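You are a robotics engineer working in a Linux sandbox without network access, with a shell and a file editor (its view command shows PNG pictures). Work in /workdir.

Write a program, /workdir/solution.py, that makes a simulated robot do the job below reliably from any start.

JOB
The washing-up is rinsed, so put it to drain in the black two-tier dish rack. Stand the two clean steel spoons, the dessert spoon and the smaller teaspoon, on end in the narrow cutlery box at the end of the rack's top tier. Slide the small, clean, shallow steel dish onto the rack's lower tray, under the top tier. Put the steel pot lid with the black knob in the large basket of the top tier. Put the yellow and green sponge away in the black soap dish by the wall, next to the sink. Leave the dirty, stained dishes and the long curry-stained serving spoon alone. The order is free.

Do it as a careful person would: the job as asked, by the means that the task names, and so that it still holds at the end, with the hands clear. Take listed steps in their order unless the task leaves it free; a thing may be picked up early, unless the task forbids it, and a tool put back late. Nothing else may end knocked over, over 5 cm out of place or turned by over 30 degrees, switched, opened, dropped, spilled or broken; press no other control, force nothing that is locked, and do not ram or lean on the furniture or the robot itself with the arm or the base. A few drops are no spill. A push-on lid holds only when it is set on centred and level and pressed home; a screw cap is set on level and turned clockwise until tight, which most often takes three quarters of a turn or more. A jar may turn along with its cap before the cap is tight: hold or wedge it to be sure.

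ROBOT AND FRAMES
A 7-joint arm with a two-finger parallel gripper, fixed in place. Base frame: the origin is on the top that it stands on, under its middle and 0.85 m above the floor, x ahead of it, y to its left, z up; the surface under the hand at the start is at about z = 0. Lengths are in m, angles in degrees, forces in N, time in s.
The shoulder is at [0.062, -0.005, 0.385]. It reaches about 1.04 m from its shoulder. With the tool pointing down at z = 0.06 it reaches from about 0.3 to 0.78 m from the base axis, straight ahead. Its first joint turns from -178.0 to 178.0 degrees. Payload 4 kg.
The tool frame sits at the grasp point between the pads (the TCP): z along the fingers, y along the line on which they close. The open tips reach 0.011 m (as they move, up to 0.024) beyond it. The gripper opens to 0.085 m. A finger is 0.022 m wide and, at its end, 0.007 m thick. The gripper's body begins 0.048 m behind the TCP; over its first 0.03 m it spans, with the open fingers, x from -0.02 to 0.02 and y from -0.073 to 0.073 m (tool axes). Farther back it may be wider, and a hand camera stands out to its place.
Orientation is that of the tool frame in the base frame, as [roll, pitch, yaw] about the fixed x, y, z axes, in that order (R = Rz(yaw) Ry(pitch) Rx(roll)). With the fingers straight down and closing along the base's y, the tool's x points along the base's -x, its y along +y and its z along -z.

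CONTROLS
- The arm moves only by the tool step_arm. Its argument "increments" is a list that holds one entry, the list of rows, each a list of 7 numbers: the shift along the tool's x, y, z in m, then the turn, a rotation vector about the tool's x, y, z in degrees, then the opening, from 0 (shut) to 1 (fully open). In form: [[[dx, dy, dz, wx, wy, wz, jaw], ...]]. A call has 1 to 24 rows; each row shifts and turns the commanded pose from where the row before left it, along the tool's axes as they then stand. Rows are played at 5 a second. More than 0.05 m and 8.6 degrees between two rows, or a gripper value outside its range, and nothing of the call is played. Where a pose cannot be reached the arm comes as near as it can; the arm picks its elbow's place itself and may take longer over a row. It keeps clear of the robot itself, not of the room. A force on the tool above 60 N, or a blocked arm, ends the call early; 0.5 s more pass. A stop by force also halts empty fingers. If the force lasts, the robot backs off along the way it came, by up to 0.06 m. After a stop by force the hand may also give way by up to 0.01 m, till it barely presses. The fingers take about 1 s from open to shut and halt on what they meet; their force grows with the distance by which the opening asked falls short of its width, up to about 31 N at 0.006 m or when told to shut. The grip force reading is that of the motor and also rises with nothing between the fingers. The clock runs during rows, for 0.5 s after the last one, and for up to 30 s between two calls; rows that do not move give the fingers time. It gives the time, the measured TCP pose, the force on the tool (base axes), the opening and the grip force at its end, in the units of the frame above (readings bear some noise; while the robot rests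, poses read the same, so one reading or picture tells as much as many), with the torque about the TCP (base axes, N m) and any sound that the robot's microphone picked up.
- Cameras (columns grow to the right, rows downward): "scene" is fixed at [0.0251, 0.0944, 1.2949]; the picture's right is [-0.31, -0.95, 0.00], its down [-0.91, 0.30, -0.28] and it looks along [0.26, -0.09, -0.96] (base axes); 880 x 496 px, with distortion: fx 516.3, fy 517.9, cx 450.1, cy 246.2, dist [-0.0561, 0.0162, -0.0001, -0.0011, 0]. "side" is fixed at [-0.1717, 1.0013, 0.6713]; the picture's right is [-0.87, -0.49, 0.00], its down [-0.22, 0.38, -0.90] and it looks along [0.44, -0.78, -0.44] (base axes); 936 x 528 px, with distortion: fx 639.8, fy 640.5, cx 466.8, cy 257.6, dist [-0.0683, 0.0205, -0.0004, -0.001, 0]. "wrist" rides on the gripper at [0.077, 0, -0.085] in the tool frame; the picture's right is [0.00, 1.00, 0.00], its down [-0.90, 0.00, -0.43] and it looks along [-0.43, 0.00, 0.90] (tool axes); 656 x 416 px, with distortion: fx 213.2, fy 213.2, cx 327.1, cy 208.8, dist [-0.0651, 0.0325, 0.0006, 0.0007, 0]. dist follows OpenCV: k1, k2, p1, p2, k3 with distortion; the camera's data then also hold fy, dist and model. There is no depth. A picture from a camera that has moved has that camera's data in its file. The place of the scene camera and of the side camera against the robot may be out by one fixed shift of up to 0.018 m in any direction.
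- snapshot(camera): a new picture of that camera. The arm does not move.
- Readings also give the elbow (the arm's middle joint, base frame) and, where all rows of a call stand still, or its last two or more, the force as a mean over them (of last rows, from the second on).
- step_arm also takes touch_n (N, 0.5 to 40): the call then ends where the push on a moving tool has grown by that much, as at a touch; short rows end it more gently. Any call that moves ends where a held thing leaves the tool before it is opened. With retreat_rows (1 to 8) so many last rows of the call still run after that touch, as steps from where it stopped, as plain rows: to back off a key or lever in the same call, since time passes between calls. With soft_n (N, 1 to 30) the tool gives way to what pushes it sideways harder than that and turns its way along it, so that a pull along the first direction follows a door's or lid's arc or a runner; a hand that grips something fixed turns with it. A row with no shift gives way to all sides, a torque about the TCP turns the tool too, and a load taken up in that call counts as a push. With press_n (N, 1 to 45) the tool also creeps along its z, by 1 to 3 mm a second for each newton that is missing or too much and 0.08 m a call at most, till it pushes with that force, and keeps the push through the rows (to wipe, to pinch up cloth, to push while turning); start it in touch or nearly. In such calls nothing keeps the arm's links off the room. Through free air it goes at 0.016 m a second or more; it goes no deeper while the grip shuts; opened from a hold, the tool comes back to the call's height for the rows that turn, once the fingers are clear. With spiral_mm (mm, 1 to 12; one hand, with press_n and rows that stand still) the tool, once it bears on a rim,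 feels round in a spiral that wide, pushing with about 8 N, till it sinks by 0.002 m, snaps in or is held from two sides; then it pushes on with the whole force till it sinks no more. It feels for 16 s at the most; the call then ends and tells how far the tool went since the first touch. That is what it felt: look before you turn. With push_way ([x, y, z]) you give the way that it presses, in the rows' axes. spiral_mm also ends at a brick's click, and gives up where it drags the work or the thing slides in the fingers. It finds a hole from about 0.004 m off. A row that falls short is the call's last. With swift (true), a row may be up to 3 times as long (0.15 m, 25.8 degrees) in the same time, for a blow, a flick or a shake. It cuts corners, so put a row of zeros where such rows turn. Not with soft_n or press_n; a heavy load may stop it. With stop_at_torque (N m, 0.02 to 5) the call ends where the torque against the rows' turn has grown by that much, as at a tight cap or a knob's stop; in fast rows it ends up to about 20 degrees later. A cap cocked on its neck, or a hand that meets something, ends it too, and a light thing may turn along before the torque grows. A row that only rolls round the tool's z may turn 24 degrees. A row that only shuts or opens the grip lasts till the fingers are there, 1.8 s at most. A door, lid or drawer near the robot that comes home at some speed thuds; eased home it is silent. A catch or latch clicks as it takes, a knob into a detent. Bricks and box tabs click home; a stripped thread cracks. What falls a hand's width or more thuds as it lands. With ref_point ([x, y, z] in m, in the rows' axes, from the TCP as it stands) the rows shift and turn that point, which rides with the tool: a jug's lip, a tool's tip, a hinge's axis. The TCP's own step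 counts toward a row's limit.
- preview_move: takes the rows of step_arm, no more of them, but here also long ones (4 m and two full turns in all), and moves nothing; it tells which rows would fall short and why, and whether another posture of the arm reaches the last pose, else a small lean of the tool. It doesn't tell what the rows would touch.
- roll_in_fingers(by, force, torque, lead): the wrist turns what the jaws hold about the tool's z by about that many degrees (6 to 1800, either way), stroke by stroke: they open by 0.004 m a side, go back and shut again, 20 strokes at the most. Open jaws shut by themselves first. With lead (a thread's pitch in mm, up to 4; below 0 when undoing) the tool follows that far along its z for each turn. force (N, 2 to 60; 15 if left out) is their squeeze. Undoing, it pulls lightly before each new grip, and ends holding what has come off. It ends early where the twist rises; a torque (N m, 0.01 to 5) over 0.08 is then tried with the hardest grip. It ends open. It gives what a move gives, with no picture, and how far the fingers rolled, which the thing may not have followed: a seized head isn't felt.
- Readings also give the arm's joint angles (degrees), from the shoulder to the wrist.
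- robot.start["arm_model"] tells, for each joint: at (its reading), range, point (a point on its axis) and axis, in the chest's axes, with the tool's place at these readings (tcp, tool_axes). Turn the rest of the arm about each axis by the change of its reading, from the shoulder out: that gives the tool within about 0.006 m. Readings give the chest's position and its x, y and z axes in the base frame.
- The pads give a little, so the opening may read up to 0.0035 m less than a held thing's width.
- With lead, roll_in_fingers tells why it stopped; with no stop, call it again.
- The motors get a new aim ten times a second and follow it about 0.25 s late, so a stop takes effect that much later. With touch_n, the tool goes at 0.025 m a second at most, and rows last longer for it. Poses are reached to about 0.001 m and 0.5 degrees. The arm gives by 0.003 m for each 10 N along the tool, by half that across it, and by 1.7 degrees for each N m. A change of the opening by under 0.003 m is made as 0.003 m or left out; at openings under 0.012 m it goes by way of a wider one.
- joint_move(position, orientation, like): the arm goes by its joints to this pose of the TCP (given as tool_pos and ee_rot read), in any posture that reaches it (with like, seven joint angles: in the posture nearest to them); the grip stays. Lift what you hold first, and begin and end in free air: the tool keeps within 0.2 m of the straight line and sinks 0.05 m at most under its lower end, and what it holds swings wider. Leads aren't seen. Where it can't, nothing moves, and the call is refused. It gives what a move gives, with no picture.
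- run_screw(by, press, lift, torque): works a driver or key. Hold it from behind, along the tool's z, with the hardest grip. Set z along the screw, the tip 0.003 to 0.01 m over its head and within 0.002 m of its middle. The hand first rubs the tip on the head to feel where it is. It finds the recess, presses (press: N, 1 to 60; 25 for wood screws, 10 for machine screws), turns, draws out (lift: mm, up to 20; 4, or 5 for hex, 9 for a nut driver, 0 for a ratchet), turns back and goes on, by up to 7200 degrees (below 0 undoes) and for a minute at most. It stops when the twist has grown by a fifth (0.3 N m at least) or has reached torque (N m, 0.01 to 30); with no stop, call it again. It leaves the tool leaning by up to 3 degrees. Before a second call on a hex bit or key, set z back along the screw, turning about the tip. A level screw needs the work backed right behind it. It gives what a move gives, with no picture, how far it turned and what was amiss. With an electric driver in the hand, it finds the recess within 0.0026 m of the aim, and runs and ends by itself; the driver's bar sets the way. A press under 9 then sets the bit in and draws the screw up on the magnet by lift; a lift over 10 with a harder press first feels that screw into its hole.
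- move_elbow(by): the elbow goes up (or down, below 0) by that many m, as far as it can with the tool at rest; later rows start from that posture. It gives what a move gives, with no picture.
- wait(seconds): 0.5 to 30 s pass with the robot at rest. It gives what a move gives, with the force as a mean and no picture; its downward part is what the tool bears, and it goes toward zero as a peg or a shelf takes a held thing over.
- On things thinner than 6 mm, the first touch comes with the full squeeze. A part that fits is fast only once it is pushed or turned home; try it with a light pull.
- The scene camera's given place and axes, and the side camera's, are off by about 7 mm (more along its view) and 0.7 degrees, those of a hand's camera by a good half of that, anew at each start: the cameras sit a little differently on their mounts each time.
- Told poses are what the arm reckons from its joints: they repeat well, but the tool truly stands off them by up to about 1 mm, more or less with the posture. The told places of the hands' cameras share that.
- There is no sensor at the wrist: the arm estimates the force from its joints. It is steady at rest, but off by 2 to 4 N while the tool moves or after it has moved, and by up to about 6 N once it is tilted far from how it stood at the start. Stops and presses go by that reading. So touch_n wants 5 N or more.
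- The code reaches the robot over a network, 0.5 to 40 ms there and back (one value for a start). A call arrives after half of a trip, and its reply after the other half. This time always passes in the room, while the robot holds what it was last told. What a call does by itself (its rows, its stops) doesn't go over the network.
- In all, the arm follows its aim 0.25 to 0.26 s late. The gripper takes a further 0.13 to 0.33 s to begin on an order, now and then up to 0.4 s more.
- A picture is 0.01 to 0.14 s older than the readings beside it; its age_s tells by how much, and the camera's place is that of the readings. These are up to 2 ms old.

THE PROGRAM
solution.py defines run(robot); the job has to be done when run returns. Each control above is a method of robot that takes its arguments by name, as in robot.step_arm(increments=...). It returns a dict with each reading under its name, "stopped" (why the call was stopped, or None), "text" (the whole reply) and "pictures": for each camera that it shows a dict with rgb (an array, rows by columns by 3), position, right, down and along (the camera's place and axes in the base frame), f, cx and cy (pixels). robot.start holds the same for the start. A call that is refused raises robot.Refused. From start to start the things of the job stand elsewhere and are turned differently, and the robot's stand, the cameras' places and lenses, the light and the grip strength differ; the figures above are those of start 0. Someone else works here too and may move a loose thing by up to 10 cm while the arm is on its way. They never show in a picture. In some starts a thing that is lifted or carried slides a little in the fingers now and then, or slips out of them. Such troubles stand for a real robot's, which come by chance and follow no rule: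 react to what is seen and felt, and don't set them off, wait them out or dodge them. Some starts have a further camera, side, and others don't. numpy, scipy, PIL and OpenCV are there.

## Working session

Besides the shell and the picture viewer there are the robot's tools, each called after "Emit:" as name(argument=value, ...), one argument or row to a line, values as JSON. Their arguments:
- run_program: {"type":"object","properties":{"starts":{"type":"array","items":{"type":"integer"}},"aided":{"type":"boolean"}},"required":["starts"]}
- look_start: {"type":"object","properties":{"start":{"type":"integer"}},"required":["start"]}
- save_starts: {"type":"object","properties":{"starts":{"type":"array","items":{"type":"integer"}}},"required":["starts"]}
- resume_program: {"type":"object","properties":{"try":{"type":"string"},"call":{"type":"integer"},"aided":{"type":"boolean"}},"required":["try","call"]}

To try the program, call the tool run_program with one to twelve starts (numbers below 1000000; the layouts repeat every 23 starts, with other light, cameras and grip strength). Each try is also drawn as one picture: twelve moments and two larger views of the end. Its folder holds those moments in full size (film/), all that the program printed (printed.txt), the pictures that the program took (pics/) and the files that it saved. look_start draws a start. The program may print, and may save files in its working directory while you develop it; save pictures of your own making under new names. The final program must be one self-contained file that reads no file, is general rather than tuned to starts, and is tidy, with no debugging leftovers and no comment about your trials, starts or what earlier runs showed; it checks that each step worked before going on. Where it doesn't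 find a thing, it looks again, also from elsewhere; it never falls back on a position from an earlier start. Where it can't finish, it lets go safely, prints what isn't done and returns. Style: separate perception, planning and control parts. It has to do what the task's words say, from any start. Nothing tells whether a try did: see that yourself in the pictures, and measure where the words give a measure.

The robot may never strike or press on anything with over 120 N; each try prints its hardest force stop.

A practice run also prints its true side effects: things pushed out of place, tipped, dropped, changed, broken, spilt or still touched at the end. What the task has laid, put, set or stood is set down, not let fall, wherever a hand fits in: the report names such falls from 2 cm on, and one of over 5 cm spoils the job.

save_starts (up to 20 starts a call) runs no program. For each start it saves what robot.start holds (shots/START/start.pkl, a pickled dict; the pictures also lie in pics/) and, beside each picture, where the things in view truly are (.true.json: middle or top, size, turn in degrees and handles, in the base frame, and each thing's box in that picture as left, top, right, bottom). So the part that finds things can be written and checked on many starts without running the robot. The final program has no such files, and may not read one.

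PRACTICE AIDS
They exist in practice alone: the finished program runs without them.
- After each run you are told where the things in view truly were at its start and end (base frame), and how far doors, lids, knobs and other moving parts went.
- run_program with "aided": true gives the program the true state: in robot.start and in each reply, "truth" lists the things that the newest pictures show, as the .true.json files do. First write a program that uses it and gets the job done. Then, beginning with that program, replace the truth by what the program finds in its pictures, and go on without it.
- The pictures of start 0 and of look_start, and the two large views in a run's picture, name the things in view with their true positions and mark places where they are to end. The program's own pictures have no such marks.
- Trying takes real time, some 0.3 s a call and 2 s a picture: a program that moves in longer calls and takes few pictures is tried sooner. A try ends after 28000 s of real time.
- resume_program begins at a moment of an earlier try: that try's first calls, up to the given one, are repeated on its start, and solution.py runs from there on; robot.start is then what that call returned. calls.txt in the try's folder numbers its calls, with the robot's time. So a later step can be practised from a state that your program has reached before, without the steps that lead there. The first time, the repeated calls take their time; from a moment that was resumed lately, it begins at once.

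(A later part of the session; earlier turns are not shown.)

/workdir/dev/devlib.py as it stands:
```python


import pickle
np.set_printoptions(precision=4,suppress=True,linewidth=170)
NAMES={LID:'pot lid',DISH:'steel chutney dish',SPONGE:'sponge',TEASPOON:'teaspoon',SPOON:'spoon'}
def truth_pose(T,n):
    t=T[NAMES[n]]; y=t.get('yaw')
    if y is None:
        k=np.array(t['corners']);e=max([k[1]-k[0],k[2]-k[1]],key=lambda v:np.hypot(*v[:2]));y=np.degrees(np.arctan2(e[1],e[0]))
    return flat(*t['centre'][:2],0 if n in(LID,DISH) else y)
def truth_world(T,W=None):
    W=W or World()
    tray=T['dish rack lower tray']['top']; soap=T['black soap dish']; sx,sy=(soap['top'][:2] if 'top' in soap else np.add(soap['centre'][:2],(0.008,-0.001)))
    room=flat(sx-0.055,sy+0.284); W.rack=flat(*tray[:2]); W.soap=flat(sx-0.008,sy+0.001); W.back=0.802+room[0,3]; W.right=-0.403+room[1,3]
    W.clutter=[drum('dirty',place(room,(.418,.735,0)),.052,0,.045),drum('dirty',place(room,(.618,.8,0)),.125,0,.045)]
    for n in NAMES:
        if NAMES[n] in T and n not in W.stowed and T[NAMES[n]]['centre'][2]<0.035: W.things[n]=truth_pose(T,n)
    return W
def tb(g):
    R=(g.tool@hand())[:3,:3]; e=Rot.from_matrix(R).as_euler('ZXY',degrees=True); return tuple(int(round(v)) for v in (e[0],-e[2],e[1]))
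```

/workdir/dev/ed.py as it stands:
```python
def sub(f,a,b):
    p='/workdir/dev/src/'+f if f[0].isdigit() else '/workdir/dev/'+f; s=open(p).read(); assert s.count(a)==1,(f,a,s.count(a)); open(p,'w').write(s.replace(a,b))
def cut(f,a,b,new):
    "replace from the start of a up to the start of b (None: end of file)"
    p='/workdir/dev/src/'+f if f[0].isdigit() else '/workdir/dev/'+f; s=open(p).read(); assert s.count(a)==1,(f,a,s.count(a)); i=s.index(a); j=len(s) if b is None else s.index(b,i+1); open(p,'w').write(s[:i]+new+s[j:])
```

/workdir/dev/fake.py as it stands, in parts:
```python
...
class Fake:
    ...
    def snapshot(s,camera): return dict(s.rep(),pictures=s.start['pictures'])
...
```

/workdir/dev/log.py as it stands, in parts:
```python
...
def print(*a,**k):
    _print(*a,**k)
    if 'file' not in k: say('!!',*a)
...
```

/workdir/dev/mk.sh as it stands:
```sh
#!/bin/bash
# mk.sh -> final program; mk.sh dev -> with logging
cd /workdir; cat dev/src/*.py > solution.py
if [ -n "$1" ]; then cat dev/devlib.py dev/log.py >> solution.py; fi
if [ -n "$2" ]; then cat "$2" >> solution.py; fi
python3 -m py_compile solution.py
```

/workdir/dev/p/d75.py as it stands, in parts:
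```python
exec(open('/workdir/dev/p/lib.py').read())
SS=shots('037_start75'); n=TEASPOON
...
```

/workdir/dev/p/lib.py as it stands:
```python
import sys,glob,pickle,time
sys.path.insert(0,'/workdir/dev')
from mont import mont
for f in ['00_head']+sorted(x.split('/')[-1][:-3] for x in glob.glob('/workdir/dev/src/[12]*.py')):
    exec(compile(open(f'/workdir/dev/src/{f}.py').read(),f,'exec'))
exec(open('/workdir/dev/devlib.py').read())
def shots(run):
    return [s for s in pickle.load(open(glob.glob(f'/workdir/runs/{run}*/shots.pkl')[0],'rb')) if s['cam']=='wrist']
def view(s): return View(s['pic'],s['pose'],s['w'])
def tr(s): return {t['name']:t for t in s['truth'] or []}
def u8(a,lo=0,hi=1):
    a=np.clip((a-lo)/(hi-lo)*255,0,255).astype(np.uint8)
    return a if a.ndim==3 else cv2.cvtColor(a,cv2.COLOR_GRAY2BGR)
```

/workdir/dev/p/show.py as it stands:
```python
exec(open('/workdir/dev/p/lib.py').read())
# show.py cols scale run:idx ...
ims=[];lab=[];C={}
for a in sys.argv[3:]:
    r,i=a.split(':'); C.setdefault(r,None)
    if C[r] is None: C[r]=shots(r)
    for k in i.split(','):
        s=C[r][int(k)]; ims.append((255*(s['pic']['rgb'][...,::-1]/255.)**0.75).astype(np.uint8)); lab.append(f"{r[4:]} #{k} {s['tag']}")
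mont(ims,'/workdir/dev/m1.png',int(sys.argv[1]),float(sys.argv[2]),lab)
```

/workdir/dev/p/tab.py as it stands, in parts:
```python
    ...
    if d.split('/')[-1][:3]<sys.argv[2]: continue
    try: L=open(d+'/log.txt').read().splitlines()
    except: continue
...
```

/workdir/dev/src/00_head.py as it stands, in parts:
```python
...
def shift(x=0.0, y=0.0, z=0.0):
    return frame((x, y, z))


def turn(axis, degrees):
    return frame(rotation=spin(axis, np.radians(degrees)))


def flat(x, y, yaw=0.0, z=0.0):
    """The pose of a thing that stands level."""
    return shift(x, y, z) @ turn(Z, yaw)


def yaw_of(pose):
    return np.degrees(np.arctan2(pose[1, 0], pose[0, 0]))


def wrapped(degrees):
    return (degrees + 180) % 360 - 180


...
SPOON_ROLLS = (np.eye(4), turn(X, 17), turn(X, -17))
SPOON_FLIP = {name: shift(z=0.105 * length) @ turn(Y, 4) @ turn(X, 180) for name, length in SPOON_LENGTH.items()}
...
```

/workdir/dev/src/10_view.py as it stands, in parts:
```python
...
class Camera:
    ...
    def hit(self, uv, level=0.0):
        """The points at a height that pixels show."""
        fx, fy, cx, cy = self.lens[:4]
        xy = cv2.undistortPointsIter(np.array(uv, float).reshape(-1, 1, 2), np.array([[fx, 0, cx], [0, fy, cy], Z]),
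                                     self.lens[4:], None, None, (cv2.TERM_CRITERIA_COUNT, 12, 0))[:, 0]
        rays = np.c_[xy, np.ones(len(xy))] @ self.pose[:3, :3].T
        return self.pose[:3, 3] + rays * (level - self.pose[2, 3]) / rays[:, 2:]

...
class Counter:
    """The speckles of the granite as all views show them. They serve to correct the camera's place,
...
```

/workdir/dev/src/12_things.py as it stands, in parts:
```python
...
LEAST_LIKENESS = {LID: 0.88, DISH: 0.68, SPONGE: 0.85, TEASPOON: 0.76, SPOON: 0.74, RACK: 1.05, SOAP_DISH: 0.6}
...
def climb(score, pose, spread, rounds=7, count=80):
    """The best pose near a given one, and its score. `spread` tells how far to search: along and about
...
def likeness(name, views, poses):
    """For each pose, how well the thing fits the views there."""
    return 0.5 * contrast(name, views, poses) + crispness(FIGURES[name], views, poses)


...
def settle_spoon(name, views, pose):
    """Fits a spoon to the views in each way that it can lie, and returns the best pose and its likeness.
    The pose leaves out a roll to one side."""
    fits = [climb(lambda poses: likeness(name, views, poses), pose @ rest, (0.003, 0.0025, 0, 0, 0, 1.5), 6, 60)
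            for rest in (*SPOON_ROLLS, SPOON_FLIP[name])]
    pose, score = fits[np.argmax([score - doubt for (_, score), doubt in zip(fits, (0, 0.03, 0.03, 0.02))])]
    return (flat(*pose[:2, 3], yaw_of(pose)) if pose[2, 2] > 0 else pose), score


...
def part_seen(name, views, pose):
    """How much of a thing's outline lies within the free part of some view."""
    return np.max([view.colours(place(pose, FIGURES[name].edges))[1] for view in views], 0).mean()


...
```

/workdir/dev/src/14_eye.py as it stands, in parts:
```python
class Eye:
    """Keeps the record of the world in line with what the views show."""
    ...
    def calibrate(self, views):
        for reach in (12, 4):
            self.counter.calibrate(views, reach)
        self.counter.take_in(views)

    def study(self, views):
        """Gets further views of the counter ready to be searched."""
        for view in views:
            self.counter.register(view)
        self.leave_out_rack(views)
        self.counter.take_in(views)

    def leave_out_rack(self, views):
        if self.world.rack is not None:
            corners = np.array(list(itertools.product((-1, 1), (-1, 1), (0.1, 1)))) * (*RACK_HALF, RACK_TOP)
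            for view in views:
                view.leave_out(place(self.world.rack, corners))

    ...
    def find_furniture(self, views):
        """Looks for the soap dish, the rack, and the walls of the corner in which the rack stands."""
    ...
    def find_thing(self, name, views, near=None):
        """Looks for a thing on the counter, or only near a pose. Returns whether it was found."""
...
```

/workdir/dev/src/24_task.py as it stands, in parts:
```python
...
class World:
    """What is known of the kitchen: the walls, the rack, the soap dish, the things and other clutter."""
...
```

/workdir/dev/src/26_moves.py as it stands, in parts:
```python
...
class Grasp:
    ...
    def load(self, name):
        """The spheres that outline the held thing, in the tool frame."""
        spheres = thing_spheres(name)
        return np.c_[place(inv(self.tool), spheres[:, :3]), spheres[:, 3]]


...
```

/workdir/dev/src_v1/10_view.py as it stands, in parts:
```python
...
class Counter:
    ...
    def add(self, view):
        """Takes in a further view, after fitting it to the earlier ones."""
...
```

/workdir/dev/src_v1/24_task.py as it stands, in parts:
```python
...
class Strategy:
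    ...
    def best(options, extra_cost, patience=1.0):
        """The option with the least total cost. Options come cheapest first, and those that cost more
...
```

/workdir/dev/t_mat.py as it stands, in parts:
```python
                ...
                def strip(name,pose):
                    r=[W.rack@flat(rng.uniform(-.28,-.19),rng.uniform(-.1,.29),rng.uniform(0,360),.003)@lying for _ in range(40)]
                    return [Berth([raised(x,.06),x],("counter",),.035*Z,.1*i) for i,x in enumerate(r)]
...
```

View /workdir/dev/m1.png

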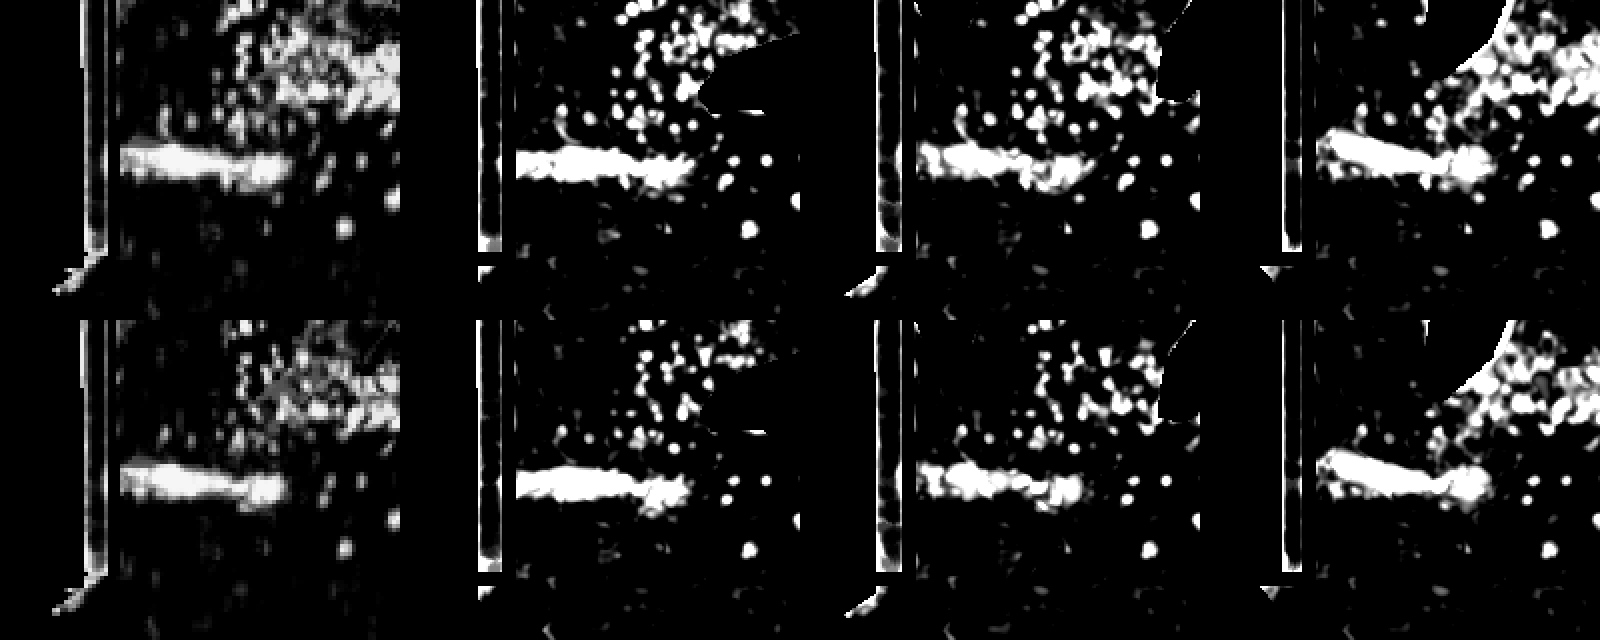

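```bash
cd /workdir/dev; export OMP_NUM_THREADS=1 OPENBLAS_NUM_THREADS=1; rm -rf src_v3; cp -r src src_v3; python3 - <<'E'
from ed import *
sub('src/12_things.py','''    """Fits a spoon to the views in each way that it can lie, and returns the best pose and its likeness.
    The pose leaves out a roll to one side."""
    fits = [climb(lambda poses: likeness(name, views, poses), pose @ rest, (0.003, 0.0025, 0, 0, 0, 1.5), 6, 60)
            for rest in (*SPOON_ROLLS, SPOON_FLIP[name])]
''','''    """Fits a spoon to the views in each way that it can lie on about the line of a pose, and returns the best
    pose and its likeness. The pose leaves out a roll to one side."""
    def fit(rest):
        first = max((poses[likeness(name, views, poses @ rest).argmax()] @ rest for poses in on_line),
                    key=lambda best: likeness(name, views, best[None])[0])
        return climb(lambda poses: likeness(name, views, poses), first, (0.003, 0.0025, 0, 0, 0, 1.5), 6, 60)

    on_line = [np.array([pose @ turn(Z, end + skew) @ shift(along, aside) for along in np.arange(-9, 10) * 0.005
                         for aside in (-0.002, 0, 0.002) for skew in (-2, 0, 2)]) for end in (0, 180)]
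    fits = [fit(rest) for rest in (*SPOON_ROLLS, SPOON_FLIP[name])]
''')
E
cat ed.py; cat > p/reg2.py <<'E'
# reg2.py SRC runs... : all 3-view spoon finds of the logs, offline
import sys,re
SRC=sys.argv[1]
exec(open('/workdir/dev/p/lib.py').read().replace('dev/src/',f'dev/{SRC}/'))
ALL={}; _sg=sightings
def sightings(n,*a,**k):
    r=_sg(n,*a,**{**k,'leeway':.3}); ALL[n]=sorted(r,key=lambda x:-x[1]); return [x for x in r if x[1]>LEAST_LIKENESS[n]]
for run in sys.argv[2:]:
  for d in sorted(glob.glob(f'/workdir/runs/{run}*')):
    try: SS=[s for s in pickle.load(open(d+'/shots.pkl','rb'))]
    except Exception: continue
    G=sorted({(int(m[2]),m[1]) for m in re.finditer(r'find (teaspoon|dessert spoon) 3 #(\d+)',open(d+'/log.txt').read())})
    W=World(); E=Eye(W); V=[view(s) for s in SS[:12]]; E.calibrate(V); E.find_furniture(V); E.leave_out_rack(V); last=None; seen=set()
    for a,n in G:
        T={}
        for s in SS[a-3:a]: T.update(tr(s))
        t=T.get(NAMES[n])
        key=(n,tuple(np.round(t['centre'],2)),round(t['tilt']/30)) if t else (n,a)
        if key in seen and (not t or t['tilt']<90): continue
        seen.add(key)
        if a!=last: V=[view(s) for s in SS[a-3:a]]; E.study(V); last=a
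        aim=V[1].camera.hit([[327,150]])[0]
        true=flat(*t['centre'][:2],t['yaw']) if t and t['centre'][2]<.05 else None
        near=true if true is not None and np.linalg.norm((true[:3,3]-aim)[:2])<.2 else flat(*aim[:2])
        W.things={}; W.stowed={}; t0=time.process_time(); r=E.find_thing(n,V,near=near); dt=time.process_time()-t0
        good=[s for p,s in ALL[n] if true is not None and np.linalg.norm((p-true)[:2,3])<.005 and abs(wrapped(yaw_of(p)-t['yaw']))<8]
        bad=[s for p,s in ALL[n] if s not in good]
        v='none'
        if r:
            p=W.things[n]; v='ok' if true is not None and np.linalg.norm((p-true)[:2,3])<.005 and abs(wrapped(yaw_of(p)-t['yaw']))<8 and (p[2,2]<0)==(t['tilt']>90) else 'WRONG'
        elif near is true: v='MISS'
        print(d[-11:],a,n[:3],v,'tilt',t and t['tilt'],'good %.2f bad %.2f'%(max(good,default=0),max(bad,default=0)),'seen %.2f'%(part_seen(n,V,true) if true is not None else 0),'%.1fs'%dt,flush=True)
E
(python3 p/reg2.py src 037 034 032 > /tmp/r_new.txt 2>&1 &) ; python3 p/reg2.py src_v3 037 034 032 > /tmp/r_old.txt 2>&1; sleep 1; wc -l /tmp/r_*.txt
```

```text
def sub(f,a,b):
    p='/workdir/dev/src/'+f if f[0].isdigit() else '/workdir/dev/'+f; s=open(p).read(); assert s.count(a)==1,(f,a,s.count(a)); open(p,'w').write(s.replace(a,b))
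def cut(f,a,b,new):
    "replace from the start of a up to the start of b (None: end of file)"
    p='/workdir/dev/src/'+f if f[0].isdigit() else '/workdir/dev/'+f; s=open(p).read(); assert s.count(a)==1,(f,a,s.count(a)); i=s.index(a); j=len(s) if b is None else s.index(b,i+1); open(p,'w').write(s[:i]+new+s[j:])
Still running in the background as job /tmp/bash_jobs.1000/ccf03e2bfbca (pid 10702).
```

```bash
while pgrep -f reg2.py >/dev/null; do sleep 5; done; wc -l /tmp/r_*.txt; for f in old new; do echo $f; awk '{print $4}' /tmp/r_$f.txt | sort | uniq -c; grep -E "MISS|WRONG" /tmp/r_$f.txt; done
```

```text
  196 /tmp/r_new.txt
  196 /tmp/r_old.txt
  392 total
old
     18 MISS
      6 WRONG
      7 none
    165 ok
037_start75 77 tea MISS tilt 176 good 0.00 bad 0.74 seen 1.00 1.6s
037_start75 95 tea WRONG tilt 176 good 0.63 bad 0.79 seen 1.00 2.7s
037_start75 98 tea MISS tilt 176 good 0.00 bad 0.65 seen 1.00 1.5s
037_start75 113 tea MISS tilt 176 good 0.00 bad 0.64 seen 1.00 1.5s
037_start75 116 tea WRONG tilt 176 good 0.00 bad 0.78 seen 1.00 2.8s
037_start75 131 tea MISS tilt 176 good 0.00 bad 0.64 seen 1.00 1.5s
037_start75 134 tea MISS tilt 176 good 0.00 bad 0.64 seen 1.00 1.7s
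037_start75 149 tea WRONG tilt 176 good 0.00 bad 0.79 seen 1.00 3.0s
037_start75 152 tea MISS tilt 176 good 0.00 bad 0.62 seen 1.00 1.6s
037_start75 167 tea MISS tilt 176 good 0.00 bad 0.65 seen 1.00 1.5s
037_start75 170 tea WRONG tilt 176 good 0.00 bad 0.77 seen 1.00 3.0s
037_start75 185 tea MISS tilt 176 good 0.00 bad 0.61 seen 1.00 1.6s
037_start80 21 tea MISS tilt 0 good 0.00 bad 0.58 seen 0.51 1.7s
037_start90 26 tea MISS tilt 0 good 0.00 bad 0.00 seen 0.54 1.2s
034_start64 31 tea MISS tilt 0 good 0.00 bad 0.00 seen 0.58 1.3s
034_start67 26 tea MISS tilt 0 good 0.00 bad 0.00 seen 0.53 1.1s
034_start71 21 des MISS tilt 0 good 0.95 bad 0.56 seen 0.86 2.7s
034_start71 83 tea MISS tilt 176 good 0.73 bad 0.76 seen 1.00 1.4s
034_start72 21 tea MISS tilt 0 good 0.00 bad 0.00 seen 0.17 1.1s
032_start21 26 tea MISS tilt 0 good 0.00 bad 0.00 seen 0.50 1.1s
032_start52 21 tea MISS tilt 0 good 0.00 bad 0.00 seen 0.00 1.0s
032_start54 45 tea WRONG tilt 150 good 0.96 bad 0.62 seen 1.00 2.8s
032_start54 48 tea WRONG tilt 150 good 0.78 bad 0.48 seen 1.00 2.7s
032_start57 21 tea MISS tilt 0 good 0.00 bad 0.73 seen 0.59 1.6s
new
      6 MISS
      5 WRONG
      5 none
    180 ok
037_start75 77 tea WRONG tilt 176 good 0.74 bad 0.76 seen 1.00 3.9s
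037_start77 97 tea WRONG tilt 18 good 0.00 bad 0.81 seen 1.00 4.1s
037_start80 21 tea WRONG tilt 0 good 0.00 bad 0.80 seen 0.51 3.9s
037_start90 26 tea MISS tilt 0 good 0.00 bad 0.00 seen 0.54 1.3s
034_start64 31 tea MISS tilt 0 good 0.00 bad 0.00 seen 0.58 1.6s
034_start67 26 tea MISS tilt 0 good 0.00 bad 0.00 seen 0.53 1.3s
034_start72 21 tea MISS tilt 0 good 0.00 bad 0.00 seen 0.17 1.4s
032_start21 26 tea MISS tilt 0 good 0.00 bad 0.00 seen 0.50 1.3s
032_start52 21 tea MISS tilt 0 good 0.00 bad 0.00 seen 0.00 1.1s
032_start54 45 tea WRONG tilt 150 good 0.97 bad 0.00 seen 1.00 3.6s
032_start54 48 tea WRONG tilt 150 good 0.80 bad 0.53 seen 1.00 3.4s
```

```bash
cd /workdir; grep -E "start75|start77 97|start71" /tmp/r_new.txt; echo; grep none /tmp/r_new.txt; echo; grep none /tmp/r_old.txt; echo; awk '$4=="ok"{print $8}' /tmp/r_new.txt | sort -n | head -20 | tr '\n' ' '; echo; awk '{print $10}' /tmp/r_new.txt | sort -rn | head -30 | tr '\n' ' '; echo; awk '{print $10}' /tmp/r_old.txt | sort -rn | head -30 | tr '\n' ' '; grep -n -A3 "#97" runs/037_start77/log.txt | cut -c1-200; python3 dev/p/show.py 3 0.75 037_start77:94,95,96 037_start75:74,75,76
```

```text
037_start75 20 des ok tilt 0 good 0.76 bad 0.61 seen 0.83 4.3s
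037_start75 20 tea ok tilt 0 good 1.10 bad 0.63 seen 1.00 3.7s
037_start75 47 des ok tilt 17 good 1.06 bad 0.50 seen 1.00 4.5s
037_start75 55 des ok tilt 17 good 0.98 bad 0.51 seen 1.00 4.2s
037_start75 61 des ok tilt 4 good 1.07 bad 0.59 seen 1.00 4.5s
037_start75 77 tea WRONG tilt 176 good 0.74 bad 0.76 seen 1.00 3.9s
037_start75 92 tea ok tilt 176 good 1.01 bad 0.68 seen 1.00 3.9s
037_start75 95 tea ok tilt 176 good 0.95 bad 0.77 seen 1.00 3.5s
037_start75 98 tea ok tilt 176 good 1.04 bad 0.75 seen 1.00 3.2s
037_start75 113 tea ok tilt 176 good 1.06 bad 0.71 seen 1.00 3.9s
037_start75 116 tea ok tilt 176 good 0.92 bad 0.00 seen 1.00 3.7s
037_start75 131 tea ok tilt 176 good 1.04 bad 0.70 seen 1.00 4.0s
037_start75 134 tea ok tilt 176 good 0.98 bad 0.68 seen 1.00 4.0s
037_start75 149 tea ok tilt 176 good 0.92 bad 0.73 seen 1.00 4.1s
037_start75 152 tea ok tilt 176 good 1.00 bad 0.72 seen 1.00 3.9s
037_start75 167 tea ok tilt 176 good 1.04 bad 0.72 seen 1.00 3.3s
037_start75 170 tea ok tilt 176 good 0.92 bad 0.73 seen 1.00 4.1s
037_start75 185 tea ok tilt 176 good 0.98 bad 0.68 seen 1.00 4.1s
037_start75 188 tea none tilt 176 good 0.00 bad 0.52 seen 0.00 1.7s
037_start77 97 tea WRONG tilt 18 good 0.00 bad 0.81 seen 1.00 4.1s
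034_start71 21 des ok tilt 0 good 0.95 bad 0.00 seen 0.86 3.5s
034_start71 21 tea ok tilt 0 good 0.94 bad 0.00 seen 0.62 2.9s
034_start71 49 tea ok tilt 18 good 1.07 bad 0.00 seen 1.00 4.1s
034_start71 57 tea ok tilt 18 good 0.94 bad 0.00 seen 1.00 3.5s
034_start71 63 tea ok tilt 5 good 1.09 bad 0.88 seen 1.00 4.0s
034_start71 69 tea ok tilt 0 good 1.07 bad 0.00 seen 1.00 3.7s
034_start71 78 tea ok tilt 176 good 0.95 bad 0.00 seen 1.00 3.8s
034_start71 83 tea ok tilt 176 good 0.81 bad 0.75 seen 1.00 4.0s
034_start71 88 tea ok tilt 176 good 1.10 bad 0.00 seen 1.00 4.2s

037_start75 188 tea none tilt 176 good 0.00 bad 0.52 seen 0.00 1.7s
034_start65 26 tea none tilt 0 good 0.00 bad 0.64 seen 1.00 1.9s
034_start66 26 tea none tilt 0 good 0.00 bad 0.58 seen 0.50 1.6s
034_start73 29 tea none tilt 0 good 0.00 bad 0.59 seen 0.56 1.7s
032_start21 55 tea none tilt 20 good 0.00 bad 0.57 seen 1.00 1.4s

037_start75 188 tea none tilt 176 good 0.00 bad 0.51 seen 0.00 1.3s
037_start77 97 tea none tilt 18 good 0.00 bad 0.69 seen 1.00 1.6s
034_start65 26 tea none tilt 0 good 0.00 bad 0.52 seen 1.00 1.4s
034_start66 26 tea none tilt 0 good 0.00 bad 0.52 seen 0.50 1.3s
034_start73 29 tea none tilt 0 good 0.00 bad 0.59 seen 0.56 1.3s
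032_start21 55 tea none tilt 20 good 0.00 bad 0.55 seen 1.00 1.1s
032_start59 31 des none tilt 0 good 0.00 bad 0.62 seen 1.00 1.1s

0.76 0.81 0.81 0.82 0.84 0.85 0.90 0.91 0.91 0.92 0.92 0.92 0.92 0.92 0.93 0.93 0.93 0.94 0.94 0.95 
0.94 0.93 0.92 0.91 0.89 0.88 0.87 0.86 0.86 0.83 0.82 0.82 0.82 0.82 0.82 0.82 0.81 0.80 0.79 0.77 0.77 0.76 0.76 0.75 0.75 0.75 0.75 0.75 0.74 0.74 
1.05 0.97 0.95 0.90 0.88 0.87 0.87 0.87 0.85 0.85 0.85 0.85 0.83 0.82 0.81 0.80 0.80 0.79 0.79 0.79 0.79 0.78 0.78 0.78 0.77 0.77 0.76 0.76 0.76 0.76 149:[846]   find teaspoon 3 #97 NOT FOUND lik [] true [0.402, 0.422, 0.007] yaw 90.0 tilt 18
150-[892]   GUESSES teaspoon [[0.4, 0.42]] [0.76] true [0.402, 0.422, 0.007] yaw 90.0 tilt 18
151-[918]   find teaspoon 3 #112 [0.4   0.422] 90 up 0.0,1.0 lik [0.91] err [-2.2  0. ] -0.4 tilt 18
152-[935]   find teaspoon 3 #115 [0.4   0.422] 90 up 0.0,1.0 lik [0.89, 0.88] err [-2.4  0.1] -0.3 tilt 18
```

View /workdir/dev/m1.png

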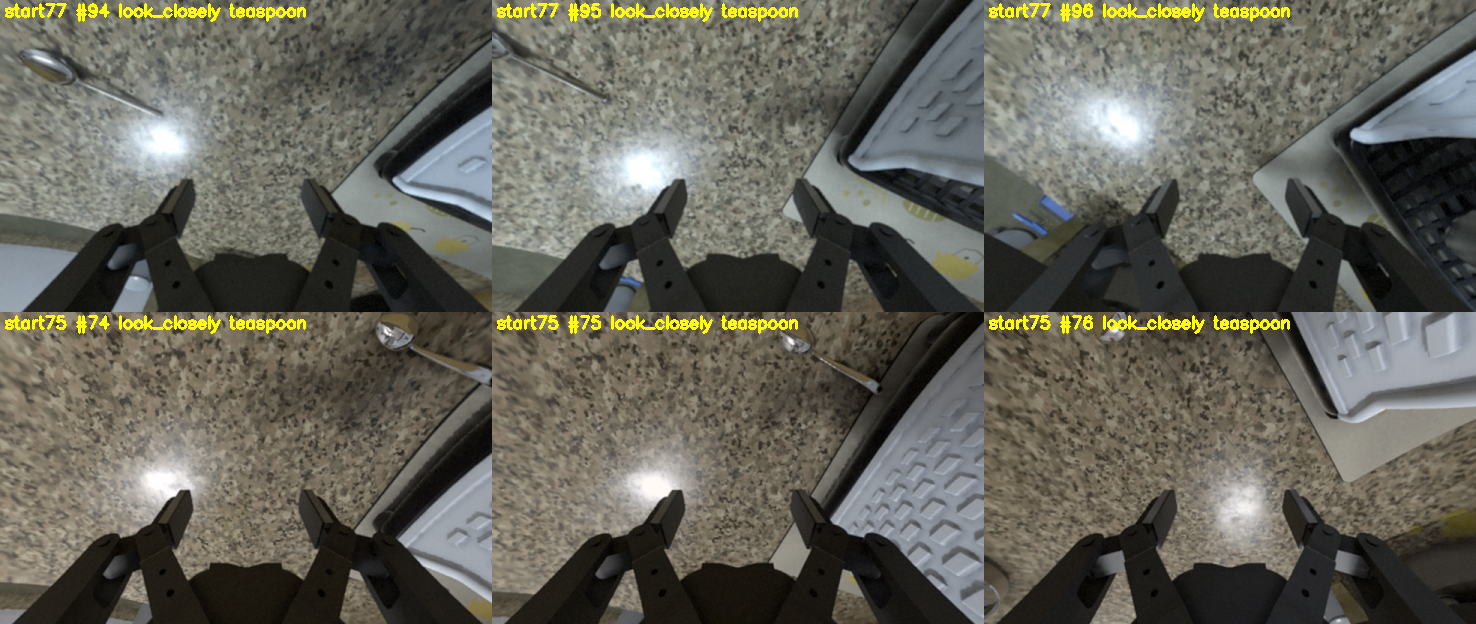

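```bash
cd /workdir; cut -c1-260 dev/t_res.py; awk '$2>=665 && $2<=690' runs/037_start75/calls.txt | head -30 | cut -c1-120; head -3 runs/037_start75/calls.txt | cut -c1-150
```

```text
_K=Kinematics
Kinematics=lambda start:_K(start if 'arm_model' in start else {'arm_model': {'at': [17.15, 19.48, -21.19, 73.56, 6.88, 88.18, 142.51], 'range': [[-175.0, 175.0], [-126.0, 126.0], [-175.0, 175.0], [2.0, 145.0], [-175.0, 175.0], [-117.0, 117.0], [-175.0, 175.0]]
_pa=Job.put_away
def _only(s,n):
    if n==TEASPOON:
        s.world.stowed[SPOON]=leaning_spoon(SPOON,grasps(SPOON,flat(.4,.4,90),True)[0],s.world.rack,-.04,0)[-1]; s.world.things.pop(SPOON,None)
        _pa(s,n)
Job.put_away=_only
265 666.1 s step_arm
266 669.1 s step_arm
267 670.9 s step_arm
268 675.9 s joint_move
269 677.6 s step_arm
270 677.6 s snapshot
271 679.0 s joint_move
272 679.0 s snapshot
273 682.9 s joint_move
274 682.9 s snapshot
1 6.6 s joint_move
2 6.7 s snapshot
3 10.5 s joint_move
```

```bash
cd /workdir; dev/mk.sh dev dev/t_res.py; ls -la solution.py
```

```text
-rw-r--r-- 1 agent agent 103211 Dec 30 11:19 solution.py
```

Emit:
resume_program(
  try="037_start75",
  call=274,
  aided=true,
)

```text
start 75: the program ran to its end; ended at 878 s after 79 calls; force stops 0; side effects: none; picture: runs/038_start75/film.png
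truly, at the start (base frame, m): spoon middle [0.299, 0.195, 0.009], turned 15.0 degrees; dish rack cutlery box top [0.582, -0.011, 0.179], turned 180.0 degrees; teaspoon middle [0.453, 0.427, 0.007], turned 155.0 degrees; steel chutney dish middle [0.297, 0.323, 0.015], turned 0.0 degrees; dish rack lower tray top [0.582, -0.188, 0.033], turned 180.0 degrees; pot lid middle [0.602, 0.216, 0.028], turned 81.0 degrees; dish rack top basket top [0.582, -0.236, 0.179], turned 180.0 degrees; sponge middle [0.695, 0.541, 0.016]; black soap dish top [0.055, -0.334, 0.004], turned 180.0 degrees; canister middle [0.65, 0.38, 0.773], turned -97.0 degrees
truly, at the end (base frame, m): spoon middle [0.612, -0.02, 0.188], turned 158.0 degrees; dish rack cutlery box top [0.582, -0.011, 0.179], turned 180.0 degrees; teaspoon middle [0.485, 0.032, 0.246], turned -90.0 degrees; steel chutney dish middle [0.517, -0.158, 0.048], turned 125.0 degrees; dish rack lower tray top [0.582, -0.188, 0.033], turned 180.0 degrees; pot lid middle [0.582, -0.237, 0.25], turned 84.0 degrees; dish rack top basket top [0.582, -0.236, 0.179], turned 180.0 degrees; sponge middle [0.083, -0.331, 0.032]; black soap dish top [0.055, -0.334, 0.004], turned 180.0 degrees
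truly, parts that move: sink wall socket switch turns from -7 (shut) to 7 (open) degrees: -7 at the start, -7 to -7 on the way, -7 at the end; left tap handle turns from 0 (shut) to 90 (open) degrees: 0 at the start, 0 to 0 on the way, 0 at the end
Not done: the pot lid, because it was not got to.
Not done: the steel dish, because it was not got to.
Not done: the sponge, because it was not got to.
Not done: the dessert spoon, because it was not got to.
```

```bash
cd /workdir; cut -c1-220 runs/038_start75/log.txt; python3 - <<'E'
import pickle
for r in ('038_start75','037_start75'):
    S=pickle.load(open(f'/workdir/runs/{r}/shots.pkl','rb')); last=None
    for i,s in enumerate(S):
        for t in s['truth'] or []:
            if t['name']=='spoon' and (t['centre'],t['tilt'])!=last: last=(t['centre'],t['tilt']); print(r,i,s['tag'],t['centre'],t['yaw'],t['tilt'])
E
```

```text
[699]    posture off [ 9. -0.  8.  0.  0. -0. -0.] [-86.  -1.   0. 126. -15.  56.  99.]
[706]    posture off [-16.   0. -16.  -0.   0.  -0.  -0.] [-46.   0.  -0. 123. -18.  63.  92.]
[739] furniture 0.802 -0.452 (array([ 0.582, -0.188]), 0.1) (array([ 0.043, -0.332]), 1.7) {'soap dish': [0.75, 0.64], 'dish rack': [1.4]} [ 0.      0.0036 -0.0062 -0.0054 -0.003   0.0044]
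[739]   find pot lid 12 #12 NOT FOUND lik [] true [0.582, -0.237, 0.25] yaw 84.0 tilt 0
[739]   find steel dish 12 #12 NOT FOUND lik [] true [0.517, -0.158, 0.048] yaw 125.0 tilt 0
[739]   find sponge 12 #12 NOT FOUND lik [] true [0.083, -0.331, 0.032] yaw None tilt None
[739]   find dessert spoon 12 #12 NOT FOUND lik [] true [0.612, -0.02, 0.188] yaw 158.0 tilt 14
[739]   find teaspoon 12 #12 [0.654 0.137] 83 up 0.0,-1.0 lik [0.84] err [-0.4  0.4] -0.3 tilt 176
[739] clutter [(0.42, 0.69, 0.05), (0.7, 0.71, 0.05), (0.68, 0.7, 0.05), (0.66, 0.68, 0.04), (0.64, 0.67, 0.04), (0.61, 0.66, 0.03)]
[767]   find teaspoon 3 #15 [0.653 0.138] 83 up -0.0,-1.0 lik [1.06, 1.06] err [-0.5  1.3] -0.0 tilt 176
[767] PLAN teaspoon STAGE (-0.1, 180, 15) head -97 -> -90 berth [0.4  0.44] 15 p [19. 64.  0. 61. 15. 63. 56.] cpu 29
[783]   lies_at teaspoon #15 True 0.64 true [0.654, 0.137, 0.008] yaw 83.0 tilt 176
[789]    stop: stopped in row 8: the force on the tool changed by as much as was aske  [0.6527, 0.129, 0.0261] [0.5, 0.7, 0.0] w 0.0216
[789]   lies_at teaspoon #16 True 0.69 true [0.654, 0.137, 0.008] yaw 83.0 tilt 176
[792]   lifted teaspoon w 0.0072 true [0.653, 0.137, 0.078] yaw 83.0 tilt 176 inhand [12  0 16] nominal [12  0  9]
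[797]   above teaspoon w 0.0072 true [0.4, 0.438, 0.068] yaw 90.0 tilt 176 inhand [11  1 15]
[802]    stop: stopped in row 11: the force on the tool changed by as much as was ask  [0.3991, 0.4307, 0.0262] [0.3, -0.6, 1.0] w 0.0072
[803]   release at [0.3988 0.431  0.0272] F [0.9, -0.7, 0.6] w 0.0072
[807]   down teaspoon true [0.399, 0.438, 0.008] yaw 90.0 tilt 176
[826]   find teaspoon 3 #20 [0.398 0.44 ] 90 up -0.0,-1.0 lik [1.07, 1.07] err [-0.7  2.1] 0.0 tilt 176
[826] PLAN teaspoon final (-0.32, 180, -30) head -90 -> -90 berth [-0.096  0.221] 9 p [ 47.  49.  19. 115. -95.  38. 142.] cpu 34
[840]   lies_at teaspoon #20 True 0.58 true [0.399, 0.438, 0.008] yaw 90.0 tilt 176
[845]    stop: stopped in row 8: the force on the tool changed by as much as was aske  [0.3984, 0.3847, 0.0264] [0.3, -0.9, 0.0] w 0.022
[845]   lies_at teaspoon #21 True 0.6 true [0.399, 0.438, 0.008] yaw 90.0 tilt 176
[849]   lifted teaspoon w 0.0088 true [0.398, 0.439, 0.078] yaw 90.0 tilt 176 inhand [37  0 43] nominal [42  0 38]
[853]   above teaspoon w 0.0088 true [0.486, 0.106, 0.372] yaw -73.0 tilt 77 inhand [37  0 43]
[865]   release at [0.4844 0.0543 0.2995] F [0.1, -1.1, -1.0] w 0.0088
[868]   down teaspoon true [0.485, 0.032, 0.246] yaw -90.0 tilt 76
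[870]   in_place teaspoon #22 True 0.51 want [0.485 0.033 0.245] true [0.485, 0.032, 0.246] yaw -90.0 tilt 76
[878] !! Not done: the pot lid, because it was not got to.
[878] !! Not done: the steel dish, because it was not got to.
[878] !! Not done: the sponge, because it was not got to.
[878] !! Not done: the dessert spoon, because it was not got to.
[878] end cpu 35 pics 23
038_start75 0 survey  [0.612, -0.02, 0.188] 158.0 14
037_start75 0 survey  [0.299, 0.195, 0.009] 15.0 0
037_start75 43 take dessert spoon [0.369, 0.125, 0.009] 17.0 17
037_start75 52 look_closely dessert spoon [0.336, 0.438, 0.009] 87.0 17
037_start75 56 move dessert spoon [0.334, 0.439, 0.009] 87.0 0
037_start75 58 look_closely dessert spoon [0.365, 0.361, 0.009] 91.0 4
037_start75 65 move dessert spoon [0.365, 0.361, 0.009] 91.0 0
037_start75 67 check_place dessert spoon [0.544, 0.035, 0.271] -89.0 106
```

View /workdir/runs/038_start75/film.png

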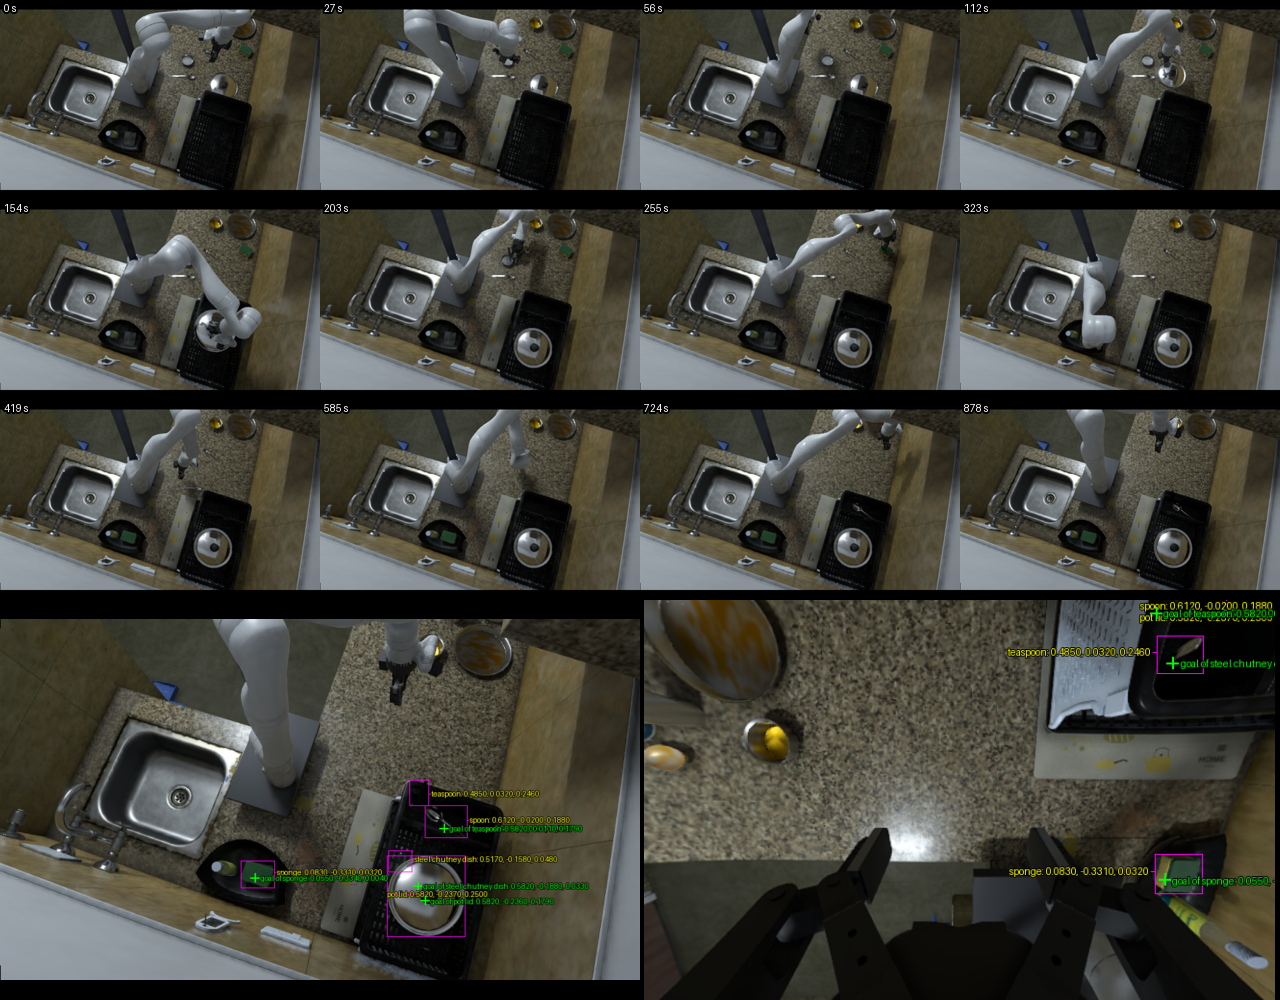

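```bash
cd /workdir; ls runs/038_start75 runs/038_start75/film; sed -n '270,282p' runs/038_start75/calls.txt; head -5 runs/038_start75/calls.txt
```

```text
runs/038_start75:
calls.txt
film
film.png
log.txt
pics
printed.txt
shots.pkl
solution.py

runs/038_start75/film:
00_0s.png
01_27s.png
02_56s.png
03_112s.png
04_154s.png
05_203s.png
06_255s.png
07_323s.png
08_419s.png
09_585s.png
10_724s.png
11_878s.png
270 677.6 s snapshot
271 679.0 s joint_move
272 679.0 s snapshot
273 682.9 s joint_move
274 682.9 s snapshot
275 685.4 s joint_move
276 689.8 s joint_move
277 689.8 s snapshot
278 693.7 s joint_move
279 693.7 s snapshot
280 696.1 s joint_move
281 698.6 s joint_move
282 698.7 s snapshot
1 6.6 s joint_move
2 6.7 s snapshot
3 10.5 s joint_move
4 10.5 s snapshot
5 12.5 s joint_move
```

```bash
cd /workdir; cat > solution.py <<'E'
def run(robot):
    o=robot.snapshot(camera='scene')
    print([ (t['name'],t['centre'],t.get('tilt')) for t in o['truth'] if 'spoon' in t['name']])
E
```

```text
(no output)
```

Emit:
resume_program(
  try="037_start75",
  call=274,
  aided=true,
)

```text
start 75: the program ran to its end; ended at 683 s after 1 calls; force stops 0; side effects: none; picture: runs/039_start75/film.png
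truly, at the start (base frame, m): spoon middle [0.299, 0.195, 0.009], turned 15.0 degrees; dish rack cutlery box top [0.582, -0.011, 0.179], turned 180.0 degrees; teaspoon middle [0.453, 0.427, 0.007], turned 155.0 degrees; steel chutney dish middle [0.297, 0.323, 0.015], turned 0.0 degrees; dish rack lower tray top [0.582, -0.188, 0.033], turned 180.0 degrees; pot lid middle [0.602, 0.216, 0.028], turned 81.0 degrees; dish rack top basket top [0.582, -0.236, 0.179], turned 180.0 degrees; sponge middle [0.695, 0.541, 0.016]; black soap dish top [0.055, -0.334, 0.004], turned 180.0 degrees; canister middle [0.65, 0.38, 0.773], turned -97.0 degrees
truly, at the end (base frame, m): spoon middle [0.544, 0.035, 0.271], turned -89.0 degrees; dish rack cutlery box top [0.582, -0.011, 0.179], turned 180.0 degrees; teaspoon middle [0.654, 0.137, 0.008], turned 83.0 degrees; steel chutney dish middle [0.517, -0.158, 0.048], turned 125.0 degrees; dish rack lower tray top [0.582, -0.188, 0.033], turned 180.0 degrees; pot lid middle [0.582, -0.237, 0.25], turned 84.0 degrees; sponge middle [0.083, -0.331, 0.032]; black soap dish top [0.055, -0.334, 0.004], turned 180.0 degrees; dish rack middle [0.582, -0.188, 0.138], turned 180.0 degrees; drying mat middle [0.528, -0.183, 0.002], turned 180.0 degrees
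[('spoon', [0.544, 0.035, 0.271], 106), ('teaspoon', [0.654, 0.137, 0.008], 176)]
```

```bash
cd /workdir/dev; export OMP_NUM_THREADS=1 OPENBLAS_NUM_THREADS=1; python3 - <<'E'
from ed import *
cut('12_things.py','''    def fit(rest):
''','''    pose, score = fits[np.argmax(''','''    def fit(poses):
        return likeness(name, views, poses)

    on_line = np.array([pose @ turn(Z, end + skew) @ shift(0.005 * along, 0.002 * aside) for end in (0, 180)
                        for skew in (-2, 0, 2) for along in range(-9, 10) for aside in (-1, 0, 1)])
    fits = [climb(fit, on_line[fit(on_line @ rest).argmax()] @ rest, (0.003, 0.0025, 0, 0, 0, 1.5), 6, 60)
            for rest in (*SPOON_ROLLS, SPOON_FLIP[name])]
''')
E
./mk.sh; python3 - <<'E'
import ast,re,collections
s=open('/workdir/solution.py').read(); t=ast.parse(s)
words=collections.Counter(re.findall(r'[A-Za-z_]\w*',s))
defs=set()
for n in ast.walk(t):
    if isinstance(n,(ast.FunctionDef,ast.ClassDef)): defs.add(n.name)
    if isinstance(n,ast.Name) and isinstance(n.ctx,ast.Store): defs.add(n.id)
    if isinstance(n,ast.Attribute) and isinstance(n.ctx,ast.Store): defs.add(n.attr)
    if isinstance(n,ast.arg): defs.add(n.arg)
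print([d for d in defs if words[d]==1])
for f in ast.walk(t):
    if isinstance(f,ast.FunctionDef):
        loads={n.id for n in ast.walk(f) if isinstance(n,ast.Name) and isinstance(n.ctx,ast.Load)}
        st={n.id for n in ast.walk(f) if isinstance(n,ast.Name) and isinstance(n.ctx,ast.Store)}|{a.arg for a in f.args.args}
        u=st-loads-{'_','self'}
        if u: print(f.name,u)
for i,l in enumerate(s.split('\n'),1):
    if len(l)>120: print(i,len(l),l.strip()[:70])
print(len(s.split('\n')))
E
./mk.sh dev
```

```text
['DIVIDER_TOP']
back_out {'name'}
636 127 fits = (climb(score, pose @ shift(*foot) @ turn(Y, lean), (0.001, 0.00
704 121 self.world.clutter = [solid for solid in self.world.clutter if distanc
1225 126 found.append(Grasp(pinch(spot, hand(heading, tilt), 0.02, 0.0003, 0.02
1236 122 spots = [(spoon_point(name, along) * [1, 1, 0.5 if along > 0.2 else 1]
1238 122 spots = [(SPOON_LENGTH[name] * np.array([0.33, 0, 0.03]), beyond * SPO
1241 126 for (rank, (spot, beyond)), heading, tilt in itertools.product(enumera
1278 124 rest = rack @ flat(depth, y, side * heading, TRAY_FLOOR + 0.0007 * pit
1366 130 for by, aside, more in itertools.product((0, 0.03, 0.06, 0.1, 0.15, 0.
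1408 124 cost += np.clip(1 - spare / 0.2, 0, 4) ** 2 / 2 + np.clip(1 - self.pla
1446 126 open_berths[kind] = self.workable(places, lambda b: self.berth_cost(na
1477 122 swings = name in SPOON_LENGTH and transfer.final and abs(swing_between
1606 121 FURNITURE_VIEWS = [(0.6, -0.16, 0.6, 180), (0.55, 0.02, 0.55, -110), (
1875
```

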